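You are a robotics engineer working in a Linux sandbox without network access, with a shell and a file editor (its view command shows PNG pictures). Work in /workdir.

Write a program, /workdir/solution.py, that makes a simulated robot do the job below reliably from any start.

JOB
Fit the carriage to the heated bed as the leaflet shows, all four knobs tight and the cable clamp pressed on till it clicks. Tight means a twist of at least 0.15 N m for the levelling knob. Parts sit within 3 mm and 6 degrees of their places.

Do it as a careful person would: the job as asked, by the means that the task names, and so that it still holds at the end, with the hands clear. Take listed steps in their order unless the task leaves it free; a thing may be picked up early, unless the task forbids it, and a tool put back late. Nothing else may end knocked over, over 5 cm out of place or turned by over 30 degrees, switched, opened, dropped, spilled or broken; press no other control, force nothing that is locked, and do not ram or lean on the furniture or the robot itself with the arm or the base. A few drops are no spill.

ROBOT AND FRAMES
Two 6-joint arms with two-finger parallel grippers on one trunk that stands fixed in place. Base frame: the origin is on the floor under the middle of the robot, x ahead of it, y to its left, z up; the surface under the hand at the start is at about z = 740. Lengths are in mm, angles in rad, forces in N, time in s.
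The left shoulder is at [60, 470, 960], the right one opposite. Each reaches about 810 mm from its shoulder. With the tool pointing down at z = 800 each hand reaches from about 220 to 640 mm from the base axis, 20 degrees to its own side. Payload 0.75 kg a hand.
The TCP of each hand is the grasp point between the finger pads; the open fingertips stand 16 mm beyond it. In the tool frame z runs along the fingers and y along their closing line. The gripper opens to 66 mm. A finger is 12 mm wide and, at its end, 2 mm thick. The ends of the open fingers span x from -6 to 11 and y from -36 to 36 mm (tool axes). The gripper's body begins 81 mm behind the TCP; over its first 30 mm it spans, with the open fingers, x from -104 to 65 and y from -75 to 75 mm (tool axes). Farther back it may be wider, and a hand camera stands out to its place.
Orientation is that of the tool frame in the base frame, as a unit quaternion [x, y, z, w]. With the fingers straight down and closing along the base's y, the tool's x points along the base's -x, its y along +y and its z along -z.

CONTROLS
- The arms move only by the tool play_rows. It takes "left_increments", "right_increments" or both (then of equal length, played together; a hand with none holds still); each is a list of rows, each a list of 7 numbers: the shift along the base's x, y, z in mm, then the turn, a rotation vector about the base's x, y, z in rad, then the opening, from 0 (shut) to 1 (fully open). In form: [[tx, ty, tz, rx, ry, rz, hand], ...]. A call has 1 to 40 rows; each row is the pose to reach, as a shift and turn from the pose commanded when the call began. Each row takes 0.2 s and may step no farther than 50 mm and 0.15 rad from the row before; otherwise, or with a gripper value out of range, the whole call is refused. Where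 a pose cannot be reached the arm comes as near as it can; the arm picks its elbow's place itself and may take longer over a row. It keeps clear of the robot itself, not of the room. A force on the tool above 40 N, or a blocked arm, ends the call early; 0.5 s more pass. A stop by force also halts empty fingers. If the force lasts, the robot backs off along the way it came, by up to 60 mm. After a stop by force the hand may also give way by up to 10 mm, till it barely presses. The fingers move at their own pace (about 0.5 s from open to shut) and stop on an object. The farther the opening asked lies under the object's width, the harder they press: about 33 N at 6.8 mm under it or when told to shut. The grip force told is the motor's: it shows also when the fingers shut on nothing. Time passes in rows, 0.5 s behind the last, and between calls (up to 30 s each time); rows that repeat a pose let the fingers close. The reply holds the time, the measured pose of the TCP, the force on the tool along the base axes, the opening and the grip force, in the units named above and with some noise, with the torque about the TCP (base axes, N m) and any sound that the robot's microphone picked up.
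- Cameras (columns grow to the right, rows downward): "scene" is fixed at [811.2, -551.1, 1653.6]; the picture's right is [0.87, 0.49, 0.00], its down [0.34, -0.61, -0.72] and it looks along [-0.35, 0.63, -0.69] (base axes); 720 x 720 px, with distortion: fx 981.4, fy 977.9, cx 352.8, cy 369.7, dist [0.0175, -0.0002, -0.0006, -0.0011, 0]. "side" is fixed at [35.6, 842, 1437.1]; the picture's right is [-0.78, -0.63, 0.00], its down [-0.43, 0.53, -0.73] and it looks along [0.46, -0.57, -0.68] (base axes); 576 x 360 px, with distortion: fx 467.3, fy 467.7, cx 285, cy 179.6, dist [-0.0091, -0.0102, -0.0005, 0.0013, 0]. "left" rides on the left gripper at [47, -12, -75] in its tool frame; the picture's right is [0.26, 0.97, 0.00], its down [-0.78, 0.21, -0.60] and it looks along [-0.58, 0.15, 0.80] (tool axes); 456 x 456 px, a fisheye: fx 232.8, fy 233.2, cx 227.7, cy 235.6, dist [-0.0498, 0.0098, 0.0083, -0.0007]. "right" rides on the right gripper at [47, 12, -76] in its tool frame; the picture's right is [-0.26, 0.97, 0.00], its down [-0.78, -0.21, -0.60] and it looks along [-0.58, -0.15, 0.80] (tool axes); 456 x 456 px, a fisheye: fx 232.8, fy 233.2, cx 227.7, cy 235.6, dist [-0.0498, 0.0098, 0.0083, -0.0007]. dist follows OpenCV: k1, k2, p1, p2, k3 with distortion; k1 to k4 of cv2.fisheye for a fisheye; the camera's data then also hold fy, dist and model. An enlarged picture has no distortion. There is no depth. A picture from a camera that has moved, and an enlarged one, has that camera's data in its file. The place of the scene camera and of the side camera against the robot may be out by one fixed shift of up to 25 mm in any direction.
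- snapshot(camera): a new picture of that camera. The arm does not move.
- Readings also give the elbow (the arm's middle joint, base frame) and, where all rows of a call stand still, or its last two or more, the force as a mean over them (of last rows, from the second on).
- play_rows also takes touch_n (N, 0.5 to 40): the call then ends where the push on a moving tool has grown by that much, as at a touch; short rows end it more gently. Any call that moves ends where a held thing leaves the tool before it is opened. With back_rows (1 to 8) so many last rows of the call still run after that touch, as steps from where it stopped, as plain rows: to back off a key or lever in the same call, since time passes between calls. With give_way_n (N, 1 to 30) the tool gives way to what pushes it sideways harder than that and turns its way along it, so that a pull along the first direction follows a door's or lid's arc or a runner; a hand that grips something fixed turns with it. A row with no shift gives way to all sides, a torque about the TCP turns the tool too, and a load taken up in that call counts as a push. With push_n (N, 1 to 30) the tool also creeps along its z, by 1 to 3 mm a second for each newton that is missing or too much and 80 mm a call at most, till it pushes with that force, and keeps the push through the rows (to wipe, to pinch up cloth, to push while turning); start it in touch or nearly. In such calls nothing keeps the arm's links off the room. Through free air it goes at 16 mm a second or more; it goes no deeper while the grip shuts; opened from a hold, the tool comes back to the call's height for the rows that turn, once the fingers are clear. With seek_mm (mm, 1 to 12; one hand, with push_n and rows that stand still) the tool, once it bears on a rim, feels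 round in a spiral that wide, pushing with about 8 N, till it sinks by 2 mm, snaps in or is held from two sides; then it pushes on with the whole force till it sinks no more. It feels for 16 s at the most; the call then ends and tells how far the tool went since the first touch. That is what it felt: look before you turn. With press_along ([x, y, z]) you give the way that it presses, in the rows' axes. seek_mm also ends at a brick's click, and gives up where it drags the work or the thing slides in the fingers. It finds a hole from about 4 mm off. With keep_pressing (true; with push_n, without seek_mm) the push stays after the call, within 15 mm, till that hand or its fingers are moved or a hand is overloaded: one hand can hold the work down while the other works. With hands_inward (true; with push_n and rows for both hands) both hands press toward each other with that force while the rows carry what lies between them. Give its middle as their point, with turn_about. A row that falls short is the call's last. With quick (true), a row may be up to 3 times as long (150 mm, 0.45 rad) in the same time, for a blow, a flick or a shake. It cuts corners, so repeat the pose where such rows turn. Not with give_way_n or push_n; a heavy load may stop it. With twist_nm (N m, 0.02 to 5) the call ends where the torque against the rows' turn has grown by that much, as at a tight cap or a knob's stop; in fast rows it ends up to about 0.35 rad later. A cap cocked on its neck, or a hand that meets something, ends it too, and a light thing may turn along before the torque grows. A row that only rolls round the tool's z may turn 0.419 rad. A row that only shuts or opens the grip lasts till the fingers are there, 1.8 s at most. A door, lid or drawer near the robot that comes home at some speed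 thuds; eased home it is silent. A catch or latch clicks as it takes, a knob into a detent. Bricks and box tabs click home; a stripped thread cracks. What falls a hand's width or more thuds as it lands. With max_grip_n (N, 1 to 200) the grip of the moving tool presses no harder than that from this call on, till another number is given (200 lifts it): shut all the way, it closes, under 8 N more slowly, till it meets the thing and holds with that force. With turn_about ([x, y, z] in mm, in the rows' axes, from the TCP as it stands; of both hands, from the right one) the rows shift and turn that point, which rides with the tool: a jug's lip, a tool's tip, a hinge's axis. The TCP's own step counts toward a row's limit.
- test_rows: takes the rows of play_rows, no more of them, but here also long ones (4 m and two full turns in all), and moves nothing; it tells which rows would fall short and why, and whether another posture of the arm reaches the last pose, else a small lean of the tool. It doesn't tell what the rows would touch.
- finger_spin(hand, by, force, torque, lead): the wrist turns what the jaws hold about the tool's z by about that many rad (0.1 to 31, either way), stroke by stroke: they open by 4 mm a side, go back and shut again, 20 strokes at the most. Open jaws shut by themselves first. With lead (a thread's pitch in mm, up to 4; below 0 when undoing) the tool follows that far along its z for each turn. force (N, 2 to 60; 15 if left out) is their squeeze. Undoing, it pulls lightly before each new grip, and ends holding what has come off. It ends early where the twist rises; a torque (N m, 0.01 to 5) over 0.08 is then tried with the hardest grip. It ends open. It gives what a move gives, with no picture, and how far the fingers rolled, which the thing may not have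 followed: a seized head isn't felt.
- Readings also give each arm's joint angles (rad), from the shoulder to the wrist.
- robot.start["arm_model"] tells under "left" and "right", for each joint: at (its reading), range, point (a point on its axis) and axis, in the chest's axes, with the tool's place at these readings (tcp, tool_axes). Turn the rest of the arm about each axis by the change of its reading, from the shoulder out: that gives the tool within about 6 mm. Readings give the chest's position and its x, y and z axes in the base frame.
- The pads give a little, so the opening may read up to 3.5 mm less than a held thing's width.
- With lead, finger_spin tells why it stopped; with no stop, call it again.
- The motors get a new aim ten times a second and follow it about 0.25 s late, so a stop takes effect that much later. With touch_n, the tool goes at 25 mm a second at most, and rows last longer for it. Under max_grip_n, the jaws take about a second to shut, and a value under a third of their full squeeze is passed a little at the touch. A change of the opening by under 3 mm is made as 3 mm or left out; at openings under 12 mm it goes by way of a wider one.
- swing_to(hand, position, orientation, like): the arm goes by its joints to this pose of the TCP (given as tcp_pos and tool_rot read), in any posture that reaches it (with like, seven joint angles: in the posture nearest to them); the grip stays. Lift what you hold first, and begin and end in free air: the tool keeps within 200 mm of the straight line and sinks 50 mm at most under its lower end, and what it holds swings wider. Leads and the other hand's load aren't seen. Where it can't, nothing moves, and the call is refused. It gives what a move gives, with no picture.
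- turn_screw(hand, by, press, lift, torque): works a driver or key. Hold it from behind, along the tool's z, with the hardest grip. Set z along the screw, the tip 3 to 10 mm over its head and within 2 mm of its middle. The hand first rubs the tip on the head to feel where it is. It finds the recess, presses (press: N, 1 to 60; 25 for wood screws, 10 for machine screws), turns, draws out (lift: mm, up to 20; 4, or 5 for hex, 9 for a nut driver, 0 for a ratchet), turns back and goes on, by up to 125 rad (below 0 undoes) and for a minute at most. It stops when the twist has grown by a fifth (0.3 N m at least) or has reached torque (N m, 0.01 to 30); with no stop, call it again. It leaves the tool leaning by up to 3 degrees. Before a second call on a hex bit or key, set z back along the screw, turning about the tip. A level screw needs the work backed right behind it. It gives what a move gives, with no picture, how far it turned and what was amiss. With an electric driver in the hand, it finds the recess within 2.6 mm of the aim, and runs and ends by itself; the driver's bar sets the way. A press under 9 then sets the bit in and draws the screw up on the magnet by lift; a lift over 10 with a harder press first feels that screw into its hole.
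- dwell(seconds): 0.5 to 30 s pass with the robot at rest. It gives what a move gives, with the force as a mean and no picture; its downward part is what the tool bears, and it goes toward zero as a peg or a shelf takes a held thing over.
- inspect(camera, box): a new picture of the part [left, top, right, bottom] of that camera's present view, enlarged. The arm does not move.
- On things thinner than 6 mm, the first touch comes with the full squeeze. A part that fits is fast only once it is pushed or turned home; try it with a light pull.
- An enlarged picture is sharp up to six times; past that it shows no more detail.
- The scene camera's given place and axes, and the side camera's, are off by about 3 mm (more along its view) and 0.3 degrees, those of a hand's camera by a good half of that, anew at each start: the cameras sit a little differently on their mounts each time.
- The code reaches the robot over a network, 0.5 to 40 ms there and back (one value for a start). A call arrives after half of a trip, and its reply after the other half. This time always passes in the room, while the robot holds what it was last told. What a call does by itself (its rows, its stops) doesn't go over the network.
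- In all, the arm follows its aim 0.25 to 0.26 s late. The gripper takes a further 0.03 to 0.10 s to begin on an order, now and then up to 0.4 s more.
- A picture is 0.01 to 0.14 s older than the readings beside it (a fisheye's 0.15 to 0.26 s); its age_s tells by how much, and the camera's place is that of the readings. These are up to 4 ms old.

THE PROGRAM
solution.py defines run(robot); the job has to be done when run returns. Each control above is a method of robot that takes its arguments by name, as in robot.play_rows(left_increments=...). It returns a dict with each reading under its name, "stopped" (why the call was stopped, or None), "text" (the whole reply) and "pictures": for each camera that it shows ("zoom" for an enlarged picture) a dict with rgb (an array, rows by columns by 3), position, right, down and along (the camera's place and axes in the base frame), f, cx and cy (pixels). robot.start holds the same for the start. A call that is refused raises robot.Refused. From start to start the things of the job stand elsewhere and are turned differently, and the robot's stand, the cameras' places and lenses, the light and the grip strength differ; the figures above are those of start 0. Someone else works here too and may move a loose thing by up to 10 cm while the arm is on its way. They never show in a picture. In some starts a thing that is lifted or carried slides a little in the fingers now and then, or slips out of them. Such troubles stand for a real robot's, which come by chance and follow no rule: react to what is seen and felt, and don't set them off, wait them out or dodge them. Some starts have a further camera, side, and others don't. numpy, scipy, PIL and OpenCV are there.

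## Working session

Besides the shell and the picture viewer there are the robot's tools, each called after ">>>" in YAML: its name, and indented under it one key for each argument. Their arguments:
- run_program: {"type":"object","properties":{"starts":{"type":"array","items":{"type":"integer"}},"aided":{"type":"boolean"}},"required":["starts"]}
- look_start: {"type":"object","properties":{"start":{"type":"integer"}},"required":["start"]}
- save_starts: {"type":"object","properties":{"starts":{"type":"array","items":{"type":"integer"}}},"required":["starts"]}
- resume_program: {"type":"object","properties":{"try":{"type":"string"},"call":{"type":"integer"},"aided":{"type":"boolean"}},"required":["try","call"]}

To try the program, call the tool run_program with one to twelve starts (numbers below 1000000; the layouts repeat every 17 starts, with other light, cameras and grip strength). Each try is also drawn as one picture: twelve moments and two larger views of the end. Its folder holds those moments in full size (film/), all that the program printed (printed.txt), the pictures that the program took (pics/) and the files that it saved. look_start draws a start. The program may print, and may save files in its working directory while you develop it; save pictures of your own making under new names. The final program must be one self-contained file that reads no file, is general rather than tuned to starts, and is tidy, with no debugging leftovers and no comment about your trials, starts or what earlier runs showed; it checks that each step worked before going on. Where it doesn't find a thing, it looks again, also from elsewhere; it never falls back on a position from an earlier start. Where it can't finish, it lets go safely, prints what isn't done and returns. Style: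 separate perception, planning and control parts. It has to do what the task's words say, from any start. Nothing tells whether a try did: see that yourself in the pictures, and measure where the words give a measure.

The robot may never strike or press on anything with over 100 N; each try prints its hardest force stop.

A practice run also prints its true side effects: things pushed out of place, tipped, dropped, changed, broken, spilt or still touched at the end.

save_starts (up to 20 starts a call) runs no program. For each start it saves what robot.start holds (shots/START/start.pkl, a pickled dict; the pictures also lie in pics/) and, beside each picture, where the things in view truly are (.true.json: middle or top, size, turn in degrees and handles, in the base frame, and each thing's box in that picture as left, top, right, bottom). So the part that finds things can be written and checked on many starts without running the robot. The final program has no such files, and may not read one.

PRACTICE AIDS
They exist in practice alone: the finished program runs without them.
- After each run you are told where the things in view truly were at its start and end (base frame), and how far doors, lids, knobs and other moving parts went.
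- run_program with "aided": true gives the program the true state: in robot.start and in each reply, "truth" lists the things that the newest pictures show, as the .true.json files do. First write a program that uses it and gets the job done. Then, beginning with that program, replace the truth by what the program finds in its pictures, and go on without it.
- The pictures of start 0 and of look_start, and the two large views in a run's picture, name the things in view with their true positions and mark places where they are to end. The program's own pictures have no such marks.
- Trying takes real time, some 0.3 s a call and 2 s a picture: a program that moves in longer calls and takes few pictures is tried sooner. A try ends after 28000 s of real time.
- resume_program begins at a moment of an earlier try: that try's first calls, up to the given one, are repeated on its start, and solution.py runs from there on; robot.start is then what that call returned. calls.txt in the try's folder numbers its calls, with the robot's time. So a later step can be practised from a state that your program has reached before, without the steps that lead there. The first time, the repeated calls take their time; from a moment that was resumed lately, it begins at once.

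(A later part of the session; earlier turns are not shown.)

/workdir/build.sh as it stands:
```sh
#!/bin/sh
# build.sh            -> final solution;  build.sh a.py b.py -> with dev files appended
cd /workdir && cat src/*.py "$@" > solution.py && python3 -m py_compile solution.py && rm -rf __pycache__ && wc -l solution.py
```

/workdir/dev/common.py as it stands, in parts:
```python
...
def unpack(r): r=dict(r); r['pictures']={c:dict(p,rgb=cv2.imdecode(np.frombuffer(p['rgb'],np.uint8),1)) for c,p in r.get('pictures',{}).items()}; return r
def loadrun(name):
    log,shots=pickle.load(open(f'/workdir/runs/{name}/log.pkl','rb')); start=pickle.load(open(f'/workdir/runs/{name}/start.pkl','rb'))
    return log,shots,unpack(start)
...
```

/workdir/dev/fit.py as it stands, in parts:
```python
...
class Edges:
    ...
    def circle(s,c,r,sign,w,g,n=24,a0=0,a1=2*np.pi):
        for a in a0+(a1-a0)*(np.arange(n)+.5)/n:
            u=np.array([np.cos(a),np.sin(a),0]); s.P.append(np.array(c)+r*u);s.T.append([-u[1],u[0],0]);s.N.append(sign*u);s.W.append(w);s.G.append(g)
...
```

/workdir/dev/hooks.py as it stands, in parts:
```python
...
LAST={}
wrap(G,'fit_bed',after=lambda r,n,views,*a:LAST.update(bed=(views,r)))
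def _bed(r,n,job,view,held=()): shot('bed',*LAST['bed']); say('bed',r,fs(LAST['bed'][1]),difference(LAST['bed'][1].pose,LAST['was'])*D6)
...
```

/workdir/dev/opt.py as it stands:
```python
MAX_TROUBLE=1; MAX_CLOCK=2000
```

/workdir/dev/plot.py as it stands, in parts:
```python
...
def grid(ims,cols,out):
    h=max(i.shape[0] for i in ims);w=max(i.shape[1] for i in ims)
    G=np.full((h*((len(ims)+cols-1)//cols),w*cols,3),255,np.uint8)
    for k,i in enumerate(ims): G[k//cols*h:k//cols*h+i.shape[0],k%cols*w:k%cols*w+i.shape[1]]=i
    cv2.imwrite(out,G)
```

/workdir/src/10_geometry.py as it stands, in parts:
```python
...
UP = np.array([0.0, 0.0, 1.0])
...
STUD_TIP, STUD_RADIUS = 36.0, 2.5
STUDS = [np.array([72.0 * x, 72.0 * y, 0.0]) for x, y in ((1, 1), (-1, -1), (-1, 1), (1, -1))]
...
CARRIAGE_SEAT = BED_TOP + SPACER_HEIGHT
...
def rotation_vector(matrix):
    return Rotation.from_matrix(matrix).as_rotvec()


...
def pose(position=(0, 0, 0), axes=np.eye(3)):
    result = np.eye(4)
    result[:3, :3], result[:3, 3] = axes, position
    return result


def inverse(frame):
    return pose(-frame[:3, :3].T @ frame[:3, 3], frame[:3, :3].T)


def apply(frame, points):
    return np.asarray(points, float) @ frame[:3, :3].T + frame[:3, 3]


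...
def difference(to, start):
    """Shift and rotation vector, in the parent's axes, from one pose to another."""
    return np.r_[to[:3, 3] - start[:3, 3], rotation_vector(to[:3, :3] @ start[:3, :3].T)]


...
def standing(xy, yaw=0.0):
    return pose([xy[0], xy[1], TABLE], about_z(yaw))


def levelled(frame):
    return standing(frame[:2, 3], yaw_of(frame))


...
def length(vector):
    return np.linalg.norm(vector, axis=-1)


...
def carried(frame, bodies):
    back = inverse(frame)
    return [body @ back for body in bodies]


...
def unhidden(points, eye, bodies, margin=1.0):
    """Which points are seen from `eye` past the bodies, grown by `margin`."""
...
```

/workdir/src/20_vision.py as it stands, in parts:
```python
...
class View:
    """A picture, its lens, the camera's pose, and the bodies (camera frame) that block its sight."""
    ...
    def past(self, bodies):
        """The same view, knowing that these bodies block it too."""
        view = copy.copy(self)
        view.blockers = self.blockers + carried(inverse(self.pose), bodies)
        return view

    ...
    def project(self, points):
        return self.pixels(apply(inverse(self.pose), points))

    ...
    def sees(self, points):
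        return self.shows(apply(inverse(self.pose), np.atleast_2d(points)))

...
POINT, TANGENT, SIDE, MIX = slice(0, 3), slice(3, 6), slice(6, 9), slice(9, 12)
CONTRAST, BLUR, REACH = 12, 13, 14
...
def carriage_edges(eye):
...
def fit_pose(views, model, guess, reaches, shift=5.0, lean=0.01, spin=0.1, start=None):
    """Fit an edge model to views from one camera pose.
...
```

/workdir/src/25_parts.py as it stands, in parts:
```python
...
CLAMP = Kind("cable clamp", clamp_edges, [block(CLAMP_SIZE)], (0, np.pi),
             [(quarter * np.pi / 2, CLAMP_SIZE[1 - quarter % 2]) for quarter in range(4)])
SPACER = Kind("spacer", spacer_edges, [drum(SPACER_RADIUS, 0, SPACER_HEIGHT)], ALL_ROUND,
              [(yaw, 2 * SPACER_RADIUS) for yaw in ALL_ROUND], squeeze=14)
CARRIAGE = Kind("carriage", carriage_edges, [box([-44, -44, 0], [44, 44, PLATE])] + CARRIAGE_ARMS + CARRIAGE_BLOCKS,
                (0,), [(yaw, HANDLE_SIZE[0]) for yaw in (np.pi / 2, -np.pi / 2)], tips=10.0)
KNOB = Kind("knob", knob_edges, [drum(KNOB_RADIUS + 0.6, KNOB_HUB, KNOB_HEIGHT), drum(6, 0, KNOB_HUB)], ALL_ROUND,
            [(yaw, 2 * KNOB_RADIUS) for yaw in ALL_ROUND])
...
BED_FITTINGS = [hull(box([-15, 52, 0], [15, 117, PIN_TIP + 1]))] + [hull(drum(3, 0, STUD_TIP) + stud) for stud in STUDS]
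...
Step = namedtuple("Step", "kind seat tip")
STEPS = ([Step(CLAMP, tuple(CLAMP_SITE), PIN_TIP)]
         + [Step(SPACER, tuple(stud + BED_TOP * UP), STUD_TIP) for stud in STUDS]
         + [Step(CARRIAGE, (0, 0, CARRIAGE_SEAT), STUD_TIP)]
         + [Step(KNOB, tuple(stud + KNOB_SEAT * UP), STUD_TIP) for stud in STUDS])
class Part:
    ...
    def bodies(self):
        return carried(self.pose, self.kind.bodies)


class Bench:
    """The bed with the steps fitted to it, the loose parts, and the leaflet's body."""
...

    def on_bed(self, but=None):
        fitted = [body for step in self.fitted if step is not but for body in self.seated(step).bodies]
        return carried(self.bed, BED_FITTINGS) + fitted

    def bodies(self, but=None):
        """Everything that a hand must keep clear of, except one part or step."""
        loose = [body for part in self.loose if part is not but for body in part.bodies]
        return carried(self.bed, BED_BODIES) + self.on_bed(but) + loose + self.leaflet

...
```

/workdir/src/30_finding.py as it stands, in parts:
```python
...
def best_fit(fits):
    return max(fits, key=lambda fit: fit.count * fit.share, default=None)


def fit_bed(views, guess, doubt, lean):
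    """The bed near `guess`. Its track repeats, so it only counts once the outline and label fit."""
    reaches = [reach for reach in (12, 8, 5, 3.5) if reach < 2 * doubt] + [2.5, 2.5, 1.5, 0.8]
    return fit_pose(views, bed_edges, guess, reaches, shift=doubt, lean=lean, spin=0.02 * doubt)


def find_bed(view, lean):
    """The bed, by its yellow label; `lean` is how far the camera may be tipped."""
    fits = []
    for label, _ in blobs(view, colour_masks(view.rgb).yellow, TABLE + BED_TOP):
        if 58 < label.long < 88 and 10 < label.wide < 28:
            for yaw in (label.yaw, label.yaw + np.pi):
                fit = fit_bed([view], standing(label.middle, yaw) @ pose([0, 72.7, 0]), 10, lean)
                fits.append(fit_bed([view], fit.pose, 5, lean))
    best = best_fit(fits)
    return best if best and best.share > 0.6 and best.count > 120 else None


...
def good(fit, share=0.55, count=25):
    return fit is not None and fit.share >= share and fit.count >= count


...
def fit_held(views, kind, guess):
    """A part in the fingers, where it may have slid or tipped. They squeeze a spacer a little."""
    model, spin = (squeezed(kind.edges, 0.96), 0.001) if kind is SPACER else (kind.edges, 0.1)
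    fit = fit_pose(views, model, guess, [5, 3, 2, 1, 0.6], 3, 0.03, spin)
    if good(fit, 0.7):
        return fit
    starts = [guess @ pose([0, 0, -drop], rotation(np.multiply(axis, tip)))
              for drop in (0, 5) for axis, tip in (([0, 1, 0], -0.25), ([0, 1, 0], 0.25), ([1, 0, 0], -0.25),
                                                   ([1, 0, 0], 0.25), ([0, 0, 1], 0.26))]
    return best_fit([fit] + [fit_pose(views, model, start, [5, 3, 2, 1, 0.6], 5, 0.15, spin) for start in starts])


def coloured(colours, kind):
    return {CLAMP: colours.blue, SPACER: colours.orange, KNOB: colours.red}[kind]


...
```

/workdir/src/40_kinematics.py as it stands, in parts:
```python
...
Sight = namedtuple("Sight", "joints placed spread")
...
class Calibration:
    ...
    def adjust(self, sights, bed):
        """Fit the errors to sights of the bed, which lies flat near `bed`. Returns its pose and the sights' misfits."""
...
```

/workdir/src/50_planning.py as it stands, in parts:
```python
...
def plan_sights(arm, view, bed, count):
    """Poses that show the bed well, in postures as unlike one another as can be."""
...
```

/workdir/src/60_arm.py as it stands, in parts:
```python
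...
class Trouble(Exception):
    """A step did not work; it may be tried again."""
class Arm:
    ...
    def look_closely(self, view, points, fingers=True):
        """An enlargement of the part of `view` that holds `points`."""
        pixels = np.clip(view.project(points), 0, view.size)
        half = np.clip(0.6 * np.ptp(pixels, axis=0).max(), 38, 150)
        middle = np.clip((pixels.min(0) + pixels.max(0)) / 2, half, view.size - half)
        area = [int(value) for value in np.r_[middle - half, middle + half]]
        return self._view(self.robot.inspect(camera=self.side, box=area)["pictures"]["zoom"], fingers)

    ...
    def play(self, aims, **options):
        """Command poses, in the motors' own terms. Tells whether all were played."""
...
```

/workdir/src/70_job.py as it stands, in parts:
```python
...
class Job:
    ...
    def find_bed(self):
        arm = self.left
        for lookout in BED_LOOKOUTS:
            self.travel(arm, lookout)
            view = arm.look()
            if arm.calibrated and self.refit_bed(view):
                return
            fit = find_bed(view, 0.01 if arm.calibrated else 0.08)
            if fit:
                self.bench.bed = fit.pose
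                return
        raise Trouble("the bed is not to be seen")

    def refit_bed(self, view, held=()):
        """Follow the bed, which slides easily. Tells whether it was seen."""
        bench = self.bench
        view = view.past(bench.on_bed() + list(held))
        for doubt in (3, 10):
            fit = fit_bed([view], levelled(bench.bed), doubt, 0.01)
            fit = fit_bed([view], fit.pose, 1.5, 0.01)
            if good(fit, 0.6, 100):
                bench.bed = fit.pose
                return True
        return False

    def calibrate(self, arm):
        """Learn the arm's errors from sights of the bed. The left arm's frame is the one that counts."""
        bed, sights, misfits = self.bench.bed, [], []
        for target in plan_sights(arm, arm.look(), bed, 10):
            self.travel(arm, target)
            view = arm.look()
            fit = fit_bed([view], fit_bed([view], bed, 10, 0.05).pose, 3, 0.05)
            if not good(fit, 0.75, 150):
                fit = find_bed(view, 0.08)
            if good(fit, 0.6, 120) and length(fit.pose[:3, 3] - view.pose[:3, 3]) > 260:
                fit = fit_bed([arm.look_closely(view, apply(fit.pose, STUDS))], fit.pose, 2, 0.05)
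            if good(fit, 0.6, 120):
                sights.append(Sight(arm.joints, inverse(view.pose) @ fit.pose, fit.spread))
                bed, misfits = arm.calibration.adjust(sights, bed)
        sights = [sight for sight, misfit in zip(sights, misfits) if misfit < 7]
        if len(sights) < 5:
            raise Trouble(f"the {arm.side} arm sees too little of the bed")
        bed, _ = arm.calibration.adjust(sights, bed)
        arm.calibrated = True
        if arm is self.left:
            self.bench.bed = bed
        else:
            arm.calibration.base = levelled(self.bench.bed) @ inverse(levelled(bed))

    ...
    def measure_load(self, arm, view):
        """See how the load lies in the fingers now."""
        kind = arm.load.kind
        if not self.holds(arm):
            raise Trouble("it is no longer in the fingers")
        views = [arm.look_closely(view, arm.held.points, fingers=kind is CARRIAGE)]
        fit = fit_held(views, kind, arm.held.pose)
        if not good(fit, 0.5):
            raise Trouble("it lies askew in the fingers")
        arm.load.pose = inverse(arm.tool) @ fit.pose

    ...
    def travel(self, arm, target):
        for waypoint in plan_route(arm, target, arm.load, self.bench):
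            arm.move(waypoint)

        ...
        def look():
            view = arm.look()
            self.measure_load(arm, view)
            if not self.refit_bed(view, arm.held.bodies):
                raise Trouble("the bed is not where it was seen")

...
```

```bash
cd /workdir && python3 - <<'E'
import re
p='src/30_finding.py'; s=open(p).read()
old=s[s.index("    return best_fit([fit] + [fit_pose(views, model, start"):s.index("def coloured(")]
new='''    other = best_fit([fit_pose(views, model, start, [5, 3, 2, 1, 0.6], 5, 0.15, spin) for start in starts])
    return other if other.share > fit.share + 0.15 and other.count > fit.count else fit


'''
s=s.replace(old,new); open(p,'w').write(s)
p='src/70_job.py'; s=open(p).read()
s=s.replace('''        if not good(fit, 0.5):
            raise Trouble("it lies askew''','''        if not good(fit, 0.33):
            raise Trouble("it lies askew''')
old=s[s.index("    def calibrate(self, arm):"):s.index("        bed, _ = arm.calibration.adjust(sights, bed)")]
new='''    def sight_bed(self, arm, bed):
        """The bed as an arm with unknown errors sees it, from afar in an enlargement; or None."""
        view = arm.look().past(self.bench.on_bed())
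        fit = fit_bed([view], fit_bed([view], bed, 10, 0.05).pose, 3, 0.05)
        if not good(fit, 0.75, 150):
            fit = find_bed(view, 0.08)
        if fit and length(fit.pose[:3, 3] - view.pose[:3, 3]) > 260:
            close = [arm.look_closely(view, apply(fit.pose, STUDS)).past(self.bench.on_bed())]
            fit = fit_bed(close, fit_bed(close, fit.pose, 6, 0.05).pose, 2, 0.05)
        return Sight(arm.joints, inverse(view.pose) @ fit.pose, fit.spread) if good(fit, 0.5, 120) else None

    def calibrate(self, arm):
        """Learn the arm's errors from sights of the bed. The left arm's frame is the one that counts."""
        bed, sights, misfits = self.bench.bed, [], []
        for target in plan_sights(arm, arm.look(), bed, 10):
            self.travel(arm, target)
            sight = self.sight_bed(arm, bed)
            if sight:
                sights.append(sight)
                bed, misfits = arm.calibration.adjust(sights, bed)
        sights = [sight for sight, misfit in zip(sights, misfits) if misfit < 7]
        if len(sights) < (5 if arm is self.left else 3):
            raise Trouble(f"the {arm.side} arm sees too little of the bed")
'''
s=s.replace(old,new); open(p,'w').write(s)
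E
cat > dev/t46.py <<'E'
exec(open('/workdir/dev/common.py').read())
KINDS={k.name:k for k in (CLAMP,SPACER,KNOB,CARRIAGE)}
for run in sys.argv[2:]:
    log,shots,start=loadrun(run); P={n:r for n,f,k,r in log}
    for s in shots:
        if s['tag']=='held' and s['kind']==sys.argv[1]:
            c,C,B=s['views'][0]; v=View(list(unpack(P[c])['pictures'].values())[0],C,B); kind=KINDS[s['kind']]
            f=fit_held([v],kind,s['guess']); d=difference(f.pose,s['guess'])
            print('%s %d z%.0f old %.2f '%(run[:3]+run[-3:],c,s['guess'][2,3]-740,s['fit'][1]),'| %.2f/%3d dz %5.2f lat %.2f lean %.1f '%(f.share,f.count,d[2],length(d[:2]),length(d[3:5])*57))
E
python3 dev/t46.py spacer 030_start18 030_start22 030_start25 | grep -E "z[0-9] "; python3 dev/t46.py "cable clamp" 030_start18
```

```text
030t18 295 z6 old 0.63  | 0.44/ 48 dz  1.99 lat 0.83 lean 1.4 
030t18 389 z6 old 0.58  | 0.51/ 56 dz  2.09 lat 0.89 lean 1.0 
030t22 293 z6 old 0.61  | 0.43/ 47 dz  1.14 lat 0.50 lean 1.2 
030t22 408 z6 old 0.62  | 0.55/ 60 dz  2.28 lat 0.85 lean 2.1 
030t25 317 z5 old 0.52  | 0.43/ 47 dz  2.32 lat 0.92 lean 1.6 
030t25 414 z5 old 0.58  | 0.45/ 49 dz  2.09 lat 0.87 lean 1.8 
030t18 138 z61 old 0.62  | 0.62/ 72 dz -1.72 lat 4.89 lean 0.6 
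030t18 178 z60 old 0.94  | 0.94/101 dz -0.51 lat 0.41 lean 0.7 
030t18 182 z78 old 0.99  | 0.99/107 dz  0.13 lat 0.07 lean 0.7 
030t18 194 z24 old 0.97  | 0.97/105 dz  0.32 lat 0.25 lean 0.8 
030t18 213 z7 old 0.98  | 0.98/106 dz  0.14 lat 0.07 lean 0.5 
```

```bash
cd /workdir && python3 - <<'E'
p='src/25_parts.py'; s=open(p).read()
old=s[s.index("    def on_bed(self, but=None):"):s.index("    def bodies(self, but=None):")]
new='''    def fittings(self, but=None):
        """The bodies on the bed, in its own frame."""
        return BED_FITTINGS + [body for step in self.fitted if step is not but
                               for body in carried(pose(step.seat), step.kind.bodies)]

    def on_bed(self, but=None):
        return carried(self.bed, self.fittings(but))

    def bed_edges(self, eye):
        """What shows of the bed now. The carriage hides much; its own edges count less, as it has some play."""
        edges = bed_edges(eye)
        edges = edges[unhidden(edges[:, POINT], eye, self.fittings())]
        if CARRIAGE_STEP in self.fitted:
            upper = carriage_edges(eye - CARRIAGE_SEAT * UP)
            upper[:, POINT] += CARRIAGE_SEAT * UP
            upper[:, BLUR] = 0.4
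            edges = np.vstack([edges, upper[unhidden(upper[:, POINT], eye, self.fittings(but=CARRIAGE_STEP))]])
        return edges

'''
s=s.replace(old,new)
s=s.replace('''STEPS = ([Step(CLAMP''','''CARRIAGE_STEP = Step(CARRIAGE, (0, 0, CARRIAGE_SEAT), STUD_TIP)
STEPS = ([Step(CLAMP''').replace("+ [Step(CARRIAGE, (0, 0, CARRIAGE_SEAT), STUD_TIP)]","+ [CARRIAGE_STEP]")
open(p,'w').write(s)
p='src/30_finding.py'; s=open(p).read()
s=s.replace("def fit_bed(views, guess, doubt, lean):","def fit_bed(view, model, guess, doubt, lean):")
s=s.replace("return fit_pose(views, bed_edges, guess, reaches,","return fit_pose([view], model, guess, reaches,")
s=s.replace("def find_bed(view, lean):","def find_bed(view, model, lean):")
s=s.replace("fit_bed([view], standing(","fit_bed(view, model, standing(").replace("fit_bed([view], fit.pose, 5, lean)","fit_bed(view, model, fit.pose, 5, lean)")
open(p,'w').write(s)
p='src/70_job.py'; s=open(p).read()
s=s.replace("find_bed(view, 0.01 if","find_bed(view, self.bench.bed_edges, 0.01 if")
s=s.replace('''        view = view.past(bench.on_bed() + list(held))
        for doubt in (3, 10):
            fit = fit_bed([view], levelled(bench.bed), doubt, 0.01)
            fit = fit_bed([view], fit.pose, 1.5, 0.01)
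''','''        view = view.past(held)
        for doubt in (3, 10):
            fit = fit_bed(view, bench.bed_edges, levelled(bench.bed), doubt, 0.01)
            fit = fit_bed(view, bench.bed_edges, fit.pose, 1.5, 0.01)
''')
old=s[s.index("        view = arm.look().past(self.bench.on_bed())"):s.index("        return Sight(arm.joints, inverse")]
new='''        view, model = arm.look(), self.bench.bed_edges
        fit = fit_bed(view, model, fit_bed(view, model, bed, 10, 0.05).pose, 3, 0.05)
        if not good(fit, 0.75, 150):
            fit = find_bed(view, model, 0.08)
        if fit and length(fit.pose[:3, 3] - view.pose[:3, 3]) > 260:
            close = arm.look_closely(view, apply(fit.pose, STUDS))
            fit = fit_bed(close, model, fit_bed(close, model, fit.pose, 6, 0.05).pose, 2, 0.05)
'''
s=s.replace(old,new); open(p,'w').write(s)
p='dev/hooks.py'; s=open(p).read()
s=s.replace("lambda r,n,views,*a:LAST.update(bed=(views,r))","lambda r,n,view,*a:LAST.update(bed=([view],r))")
open(p,'w').write(s)
E
cat > dev/t47.py <<'E'
exec(open('/workdir/dev/common.py').read())
import time
run=sys.argv[1]; log,shots,start=loadrun(run); P={n:r for n,f,k,r in log}
for s in shots:
    if s['tag']=='bed' and s['n']>int(sys.argv[2]):
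        c,C,B=s['views'][0]; v=View(list(unpack(P[c])['pictures'].values())[0],C,B); F=s['fit'][0]
        b=Bench(); b.fitted=STEPS[:6]+(STEPS[6:7] if s['n']>744 else []); 
        # drop the logged fittings from the blockers, keep fingers and load
        nf=len(b.fittings()); v.blockers=B[:2]+B[2+nf:]
        t=time.time(); f=fit_bed(v,b.bed_edges,fit_bed(v,b.bed_edges,levelled(F),3,.01).pose,1.5,.01)
        print(c,len(B),nf,'old %.2f/%d'%s['fit'][1:3],'new %.2f/%d'%(f.share,f.count),difference(f.pose,F)*[1,1,1,57,57,57],'%.2f s'%(time.time()-t))
E
python3 dev/t47.py 027_start29 575
```

```text
586 21 17 old 0.87/188 new 0.94/305 [-0.34 -0.08 -0.18  0.2  -1.3   0.3 ] 0.08 s
592 21 17 old 0.88/179 new 0.94/284 [-0.18 -0.06 -0.32  0.1  -0.72  0.13] 0.08 s
611 21 17 old 0.99/177 new 0.94/267 [-0.2  -0.04 -0.37  0.   -0.8   0.15] 0.08 s
616 21 17 old 0.85/186 new 0.94/309 [-0.35 -0.05  0.06  0.19 -1.07  0.31] 0.08 s
626 21 17 old 0.88/181 new 0.95/296 [-0.28 -0.03 -0.15  0.07 -1.05  0.25] 0.08 s
647 21 17 old 0.97/170 new 0.93/253 [-0.06 -0.02 -0.54 -0.12 -0.58  0.02] 0.08 s
653 21 17 old 0.84/185 new 0.93/295 [-0.25  0.02  0.15  0.05 -0.79  0.25] 0.08 s
656 23 17 old 0.84/183 new 0.93/295 [-0.26  0.03  0.13  0.03 -0.85  0.26] 0.08 s
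767 23 19 old 0.88/320 new 0.75/391 [ 0.    0.03  0.14 -0.12 -0.13  0.04] 0.09 s
775 23 19 old 0.77/296 new 0.65/348 [-0.02 -0.03 -0.    0.05 -0.05 -0.  ] 0.09 s
801 23 19 old 0.76/259 new 0.62/283 [ 0.    0.02  0.06 -0.04 -0.06  0.01] 0.09 s
807 23 19 old 0.86/311 new 0.70/356 [-0.01 -0.01  0.06  0.01 -0.1   0.01] 0.09 s
810 25 19 old 0.86/313 new 0.71/362 [-0.02 -0.01  0.06  0.   -0.11  0.01] 0.09 s
```

```bash
cd /workdir && cat >> dev/t47.py <<'E'
        st=STUDS[0 if s['n']<744 else 1]+36*UP
        print('    lean old',rotation_vector(F[:3,:3]@levelled(F)[:3,:3].T)[:2]*57,'new',rotation_vector(f.pose[:3,:3]@levelled(f.pose)[:3,:3].T)[:2]*57,'stud',apply(F,st),apply(f.pose,st)-apply(F,st))
        if c in (592,775):
            im=cv2.resize(v.rgb[...,::-1].astype(np.uint8),None,fx=2,fy=2,interpolation=cv2.INTER_CUBIC); E=b.bed_edges((inverse(f.pose)@C)[:3,3]); X=apply(f.pose,E[:,POINT]); X=X[v.sees(X)]
            for u in v.project(X): cv2.circle(im,tuple(((u+.5)*2).astype(int).tolist()),1,(0,255,0),-1)
            IM=globals().get('IM',[])+[im]
grid(IM,2,'/workdir/v/a.png')
E
python3 dev/t47.py 027_start29 575 | grep lean
```

```text
    lean old [0.11 0.35] new [ 0.31 -0.96] stud [486.92 227.8  775.92] [-0.8   0.19  1.28]
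    lean old [0.14 0.23] new [ 0.23 -0.49] stud [486.85 227.72 776.03] [-0.48  0.04  0.5 ]
    lean old [0.29 0.26] new [ 0.29 -0.54] stud [486.94 227.69 776.22] [-0.53  0.15  0.68]
    lean old [0.14 0.12] new [ 0.34 -0.94] stud [486.97 227.53 776.  ] [-0.65  0.24  1.22]
    lean old [0.27 0.15] new [ 0.35 -0.9 ] stud [486.56 228.12 775.96] [-0.64  0.25  1.14]
    lean old [0.3  0.22] new [ 0.18 -0.36] stud [485.85 227.97 776.28] [-0.4   0.09  0.37]
    lean old [0.24 0.04] new [ 0.3  -0.74] stud [485.7  227.79 776.22] [-0.45  0.31  1.11]
    lean old [0.28 0.04] new [ 0.31 -0.8 ] stud [485.65 227.59 776.09] [-0.48  0.35  1.2 ]
    lean old [-0.13  0.26] new [-0.24  0.13] stud [339.09 365.6  777.06] [-0.12  0.06 -0.17]
    lean old [-0.25  0.38] new [-0.2   0.33] stud [339.43 365.71 777.16] [-0.05 -0.06 -0.01]
    lean old [-0.11  0.5 ] new [-0.15  0.44] stud [339.87 366.32 777.17] [-0.05  0.03 -0.06]
    lean old [-0.12  0.5 ] new [-0.11  0.4 ] stud [339.64 366.68 777.29] [-0.09 -0.03 -0.05]
    lean old [-0.11  0.33] new [-0.11  0.22] stud [339.84 366.64 777.17] [-0.1  -0.02 -0.08]
```

View /workdir/v/a.png

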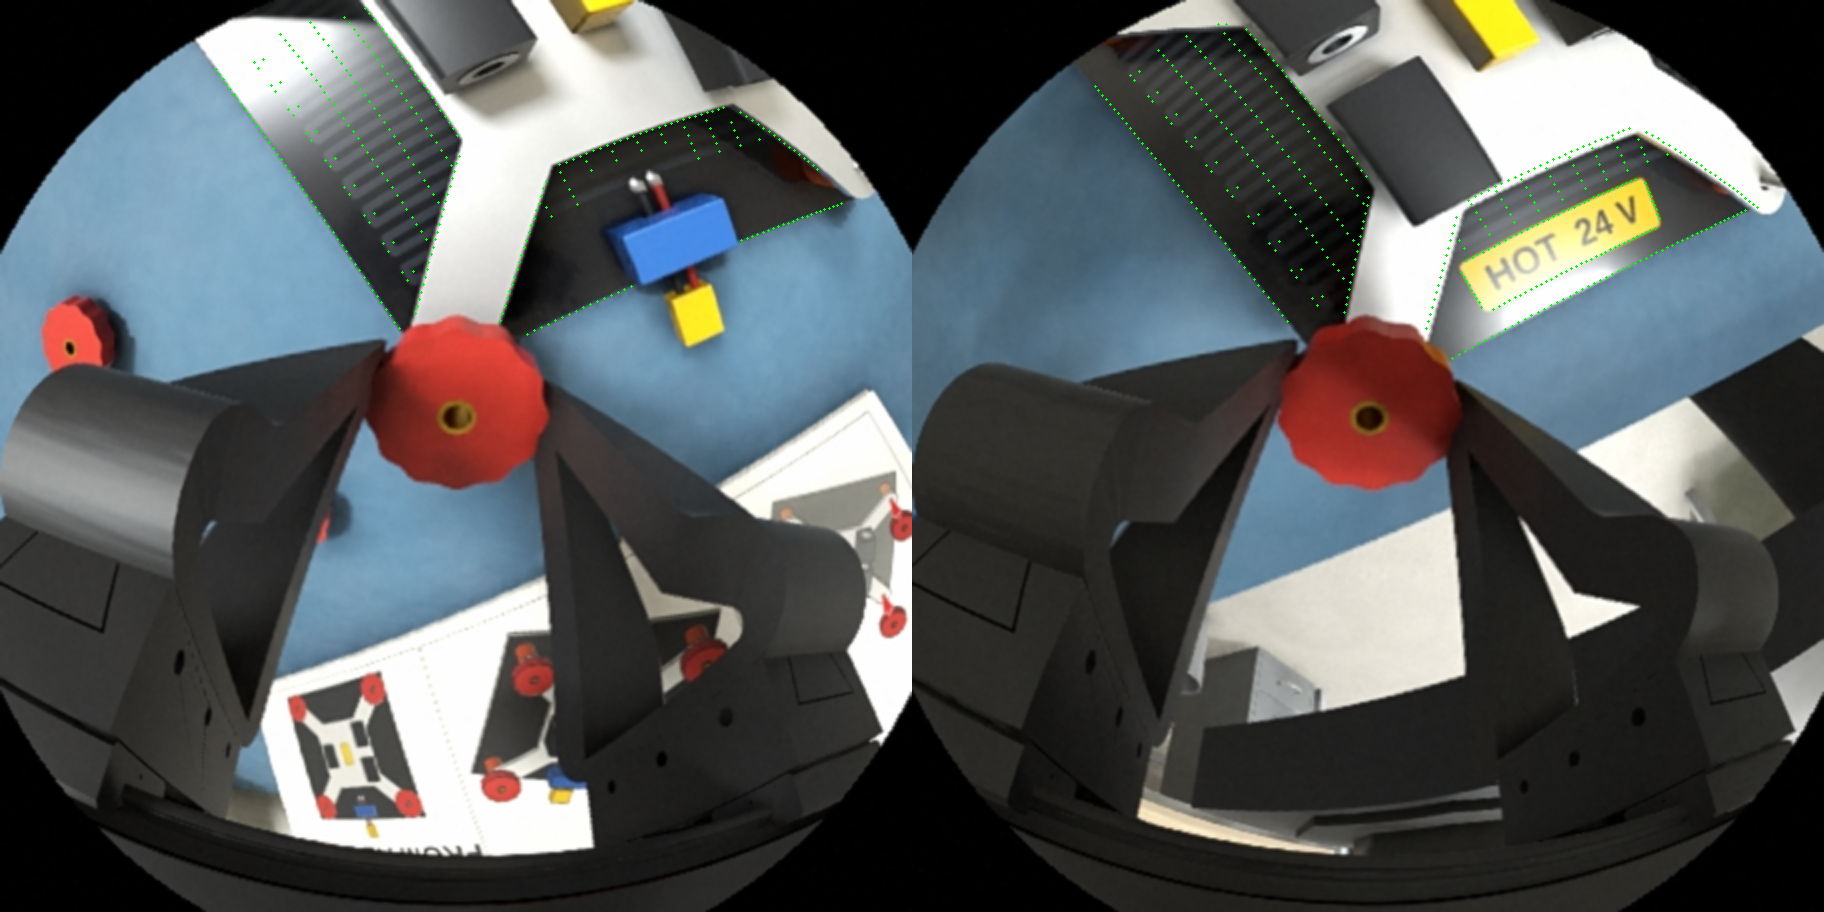

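```bash
cd /workdir && python3 - <<'E'
p='src/25_parts.py'; s=open(p).read()
old=s[s.index("    def bed_edges(self, eye):"):s.index("    def bodies(self, but=None):")]
new='''    def bed_edges(self, eye):
        """The bed's edges that show past what is on it."""
        edges = bed_edges(eye)
        return edges[unhidden(edges[:, POINT], eye, self.fittings())]

'''
s=s.replace(old,new)
s=s.replace("CARRIAGE_STEP = Step(CARRIAGE, (0, 0, CARRIAGE_SEAT), STUD_TIP)\n","").replace("+ [CARRIAGE_STEP]","+ [Step(CARRIAGE, (0, 0, CARRIAGE_SEAT), STUD_TIP)]")
open(p,'w').write(s)
E
python3 dev/t47.py 027_start29 575 | grep -v lean; echo "MAX_TROUBLE=2; MAX_CLOCK=2500" > dev/opt.py; ./build.sh dev/hooks.py dev/opt.py
```

```text
586 21 17 old 0.87/188 new 0.88/190 [-0.   -0.    0.01  0.   -0.01  0.01] 0.05 s
592 21 17 old 0.88/179 new 0.88/179 [-0.  0. -0. -0. -0.  0.] 0.05 s
611 21 17 old 0.99/177 new 0.99/176 [ 0.    0.   -0.01  0.   -0.01 -0.  ] 0.05 s
616 21 17 old 0.85/186 new 0.85/186 [ 0.    0.    0.04  0.    0.03 -0.  ] 0.05 s
626 21 17 old 0.88/181 new 0.88/184 [ 0.    0.    0.01  0.01  0.01 -0.  ] 0.05 s
647 21 17 old 0.97/170 new 0.97/170 [ 0.   -0.   -0.01 -0.   -0.   -0.  ] 0.05 s
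653 21 17 old 0.84/185 new 0.84/185 [-0.   -0.    0.01  0.01  0.01 -0.  ] 0.05 s
656 23 17 old 0.84/183 new 0.84/183 [-0.   -0.    0.01  0.    0.01  0.  ] 0.05 s
767 23 19 old 0.88/320 new 0.88/322 [ 0.    0.   -0.01  0.    0.01  0.  ] 0.06 s
775 23 19 old 0.77/296 new 0.77/295 [-0.   -0.   -0.    0.01 -0.   -0.  ] 0.06 s
801 23 19 old 0.76/259 new 0.76/258 [-0.   -0.    0.    0.   -0.01 -0.  ] 0.06 s
807 23 19 old 0.86/311 new 0.86/312 [-0.   -0.   -0.01  0.01  0.   -0.  ] 0.06 s
810 25 19 old 0.86/313 new 0.86/313 [-0.    0.    0.01 -0.   -0.01  0.  ] 0.06 s
1804 solution.py
```

>>> run_program:
  starts: [18,23]
  aided: true

```text
start 18: the program ran to its end; ended at 1511 s after 1310 calls; force stops 0; side effects: none; picture: runs/031_start18/film.png
truly, at the start (base frame, mm): heated bed middle [516.0, 291.0, 758.0], turned -94.0 degrees; bed carriage middle [383.0, 510.0, 752.0], turned -76.0 degrees; silicone spacer middle [317.0, 120.0, 749.0], turned -86.0 degrees; silicone spacer middle [304.0, 82.0, 749.0], turned -76.0 degrees; silicone spacer middle [427.0, -25.0, 749.0], turned -109.0 degrees; silicone spacer middle [351.0, -54.0, 749.0], turned -126.0 degrees; cable clamp middle [546.0, -42.0, 747.0], turned -104.0 degrees; levelling knob middle [409.0, 117.0, 747.0], turned -73.0 degrees; levelling knob middle [347.0, 168.0, 747.0], turned -75.0 degrees; levelling knob middle [489.0, 123.0, 747.0], turned -99.0 degrees; levelling knob middle [589.0, 141.0, 747.0], turned -68.0 degrees; terminal block middle [370.0, -280.0, 750.0], turned -90.0 degrees; leaflet middle [803.0, 314.0, 873.0], turned -77.0 degrees; plug-in relay middle [370.0, -335.0, 751.0], turned -90.0 degrees
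truly, at the end (base frame, mm): heated bed middle [512.0, 298.0, 758.0], turned -96.0 degrees; bed carriage middle [499.0, 300.0, 773.0], turned -96.0 degrees; silicone spacer middle [563.0, 221.0, 752.0], turned 173.0 degrees; silicone spacer middle [435.0, 379.0, 752.0], turned 99.0 degrees; silicone spacer middle [420.0, 236.0, 752.0], turned 151.0 degrees; silicone spacer middle [578.0, 363.0, 752.0], turned 16.0 degrees; cable clamp middle [577.0, 291.0, 750.0], turned -97.0 degrees; levelling knob middle [435.0, 379.0, 772.0], turned 72.0 degrees; levelling knob middle [563.0, 220.0, 772.0], turned -156.0 degrees; levelling knob middle [578.0, 364.0, 772.0], turned 142.0 degrees; levelling knob middle [420.0, 236.0, 772.0], turned 158.0 degrees; plug-in relay middle [370.0, -390.0, 751.0], turned -90.0 degrees; plug-in relay middle [370.0, -335.0, 751.0], turned -90.0 degrees; terminal block middle [370.0, -280.0, 750.0], turned -90.0 degrees; main board middle [490.0, -370.0, 752.0], turned -90.0 degrees; controller casing middle [490.0, -530.0, 769.0], turned -90.0 degrees
The carriage is fitted.
calls 1310 real 2060 s

start 23: the program ran to its end; ended at 1840 s after 1654 calls; force stops 0; side effects: none; picture: runs/031_start23/film.png
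truly, at the start (base frame, mm): heated bed middle [474.0, 298.0, 758.0], turned -82.0 degrees; bed carriage middle [491.0, 553.0, 752.0], turned -81.0 degrees; silicone spacer middle [396.0, 85.0, 749.0], turned -70.0 degrees; silicone spacer middle [291.0, 104.0, 749.0], turned -95.0 degrees; silicone spacer middle [446.0, 34.0, 749.0], turned -82.0 degrees; silicone spacer middle [329.0, -11.0, 749.0], turned -71.0 degrees; cable clamp middle [475.0, -76.0, 747.0], turned -78.0 degrees; levelling knob middle [357.0, 157.0, 747.0], turned -78.0 degrees; levelling knob middle [432.0, 139.0, 747.0], turned -121.0 degrees; levelling knob middle [584.0, 101.0, 747.0], turned -85.0 degrees; levelling knob middle [512.0, 26.0, 747.0], turned -88.0 degrees; terminal block middle [370.0, -280.0, 750.0], turned -90.0 degrees; plug-in relay middle [370.0, -335.0, 751.0], turned -90.0 degrees; plug-in relay middle [370.0, -390.0, 751.0], turned -90.0 degrees; main board middle [490.0, -370.0, 752.0], turned -90.0 degrees
truly, at the end (base frame, mm): heated bed middle [470.0, 311.0, 758.0], turned -82.0 degrees; bed carriage middle [457.0, 309.0, 773.0], turned -81.0 degrees; silicone spacer middle [376.0, 370.0, 752.0], turned 122.0 degrees; silicone spacer middle [539.0, 249.0, 752.0], turned -146.0 degrees; silicone spacer middle [397.0, 228.0, 752.0], turned -142.0 degrees; silicone spacer middle [518.0, 391.0, 752.0], turned -152.0 degrees; cable clamp middle [534.0, 320.0, 750.0], turned -82.0 degrees; levelling knob middle [539.0, 248.0, 772.0], turned -157.0 degrees; levelling knob middle [375.0, 370.0, 772.0], turned 9.0 degrees; levelling knob middle [397.0, 227.0, 772.0], turned 137.0 degrees; levelling knob middle [518.0, 391.0, 772.0], turned -22.0 degrees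; plug-in relay middle [370.0, -390.0, 751.0], turned -90.0 degrees; plug-in relay middle [370.0, -335.0, 751.0], turned -90.0 degrees; terminal block middle [370.0, -280.0, 750.0], turned -90.0 degrees; main board middle [490.0, -370.0, 752.0], turned -90.0 degrees; controller casing middle [490.0, -530.0, 769.0], turned -90.0 degrees
spacer: it lies askew in the fingers
spacer: it lies askew in the fingers
The carriage is fitted.
calls 1654 real 2622 s
```

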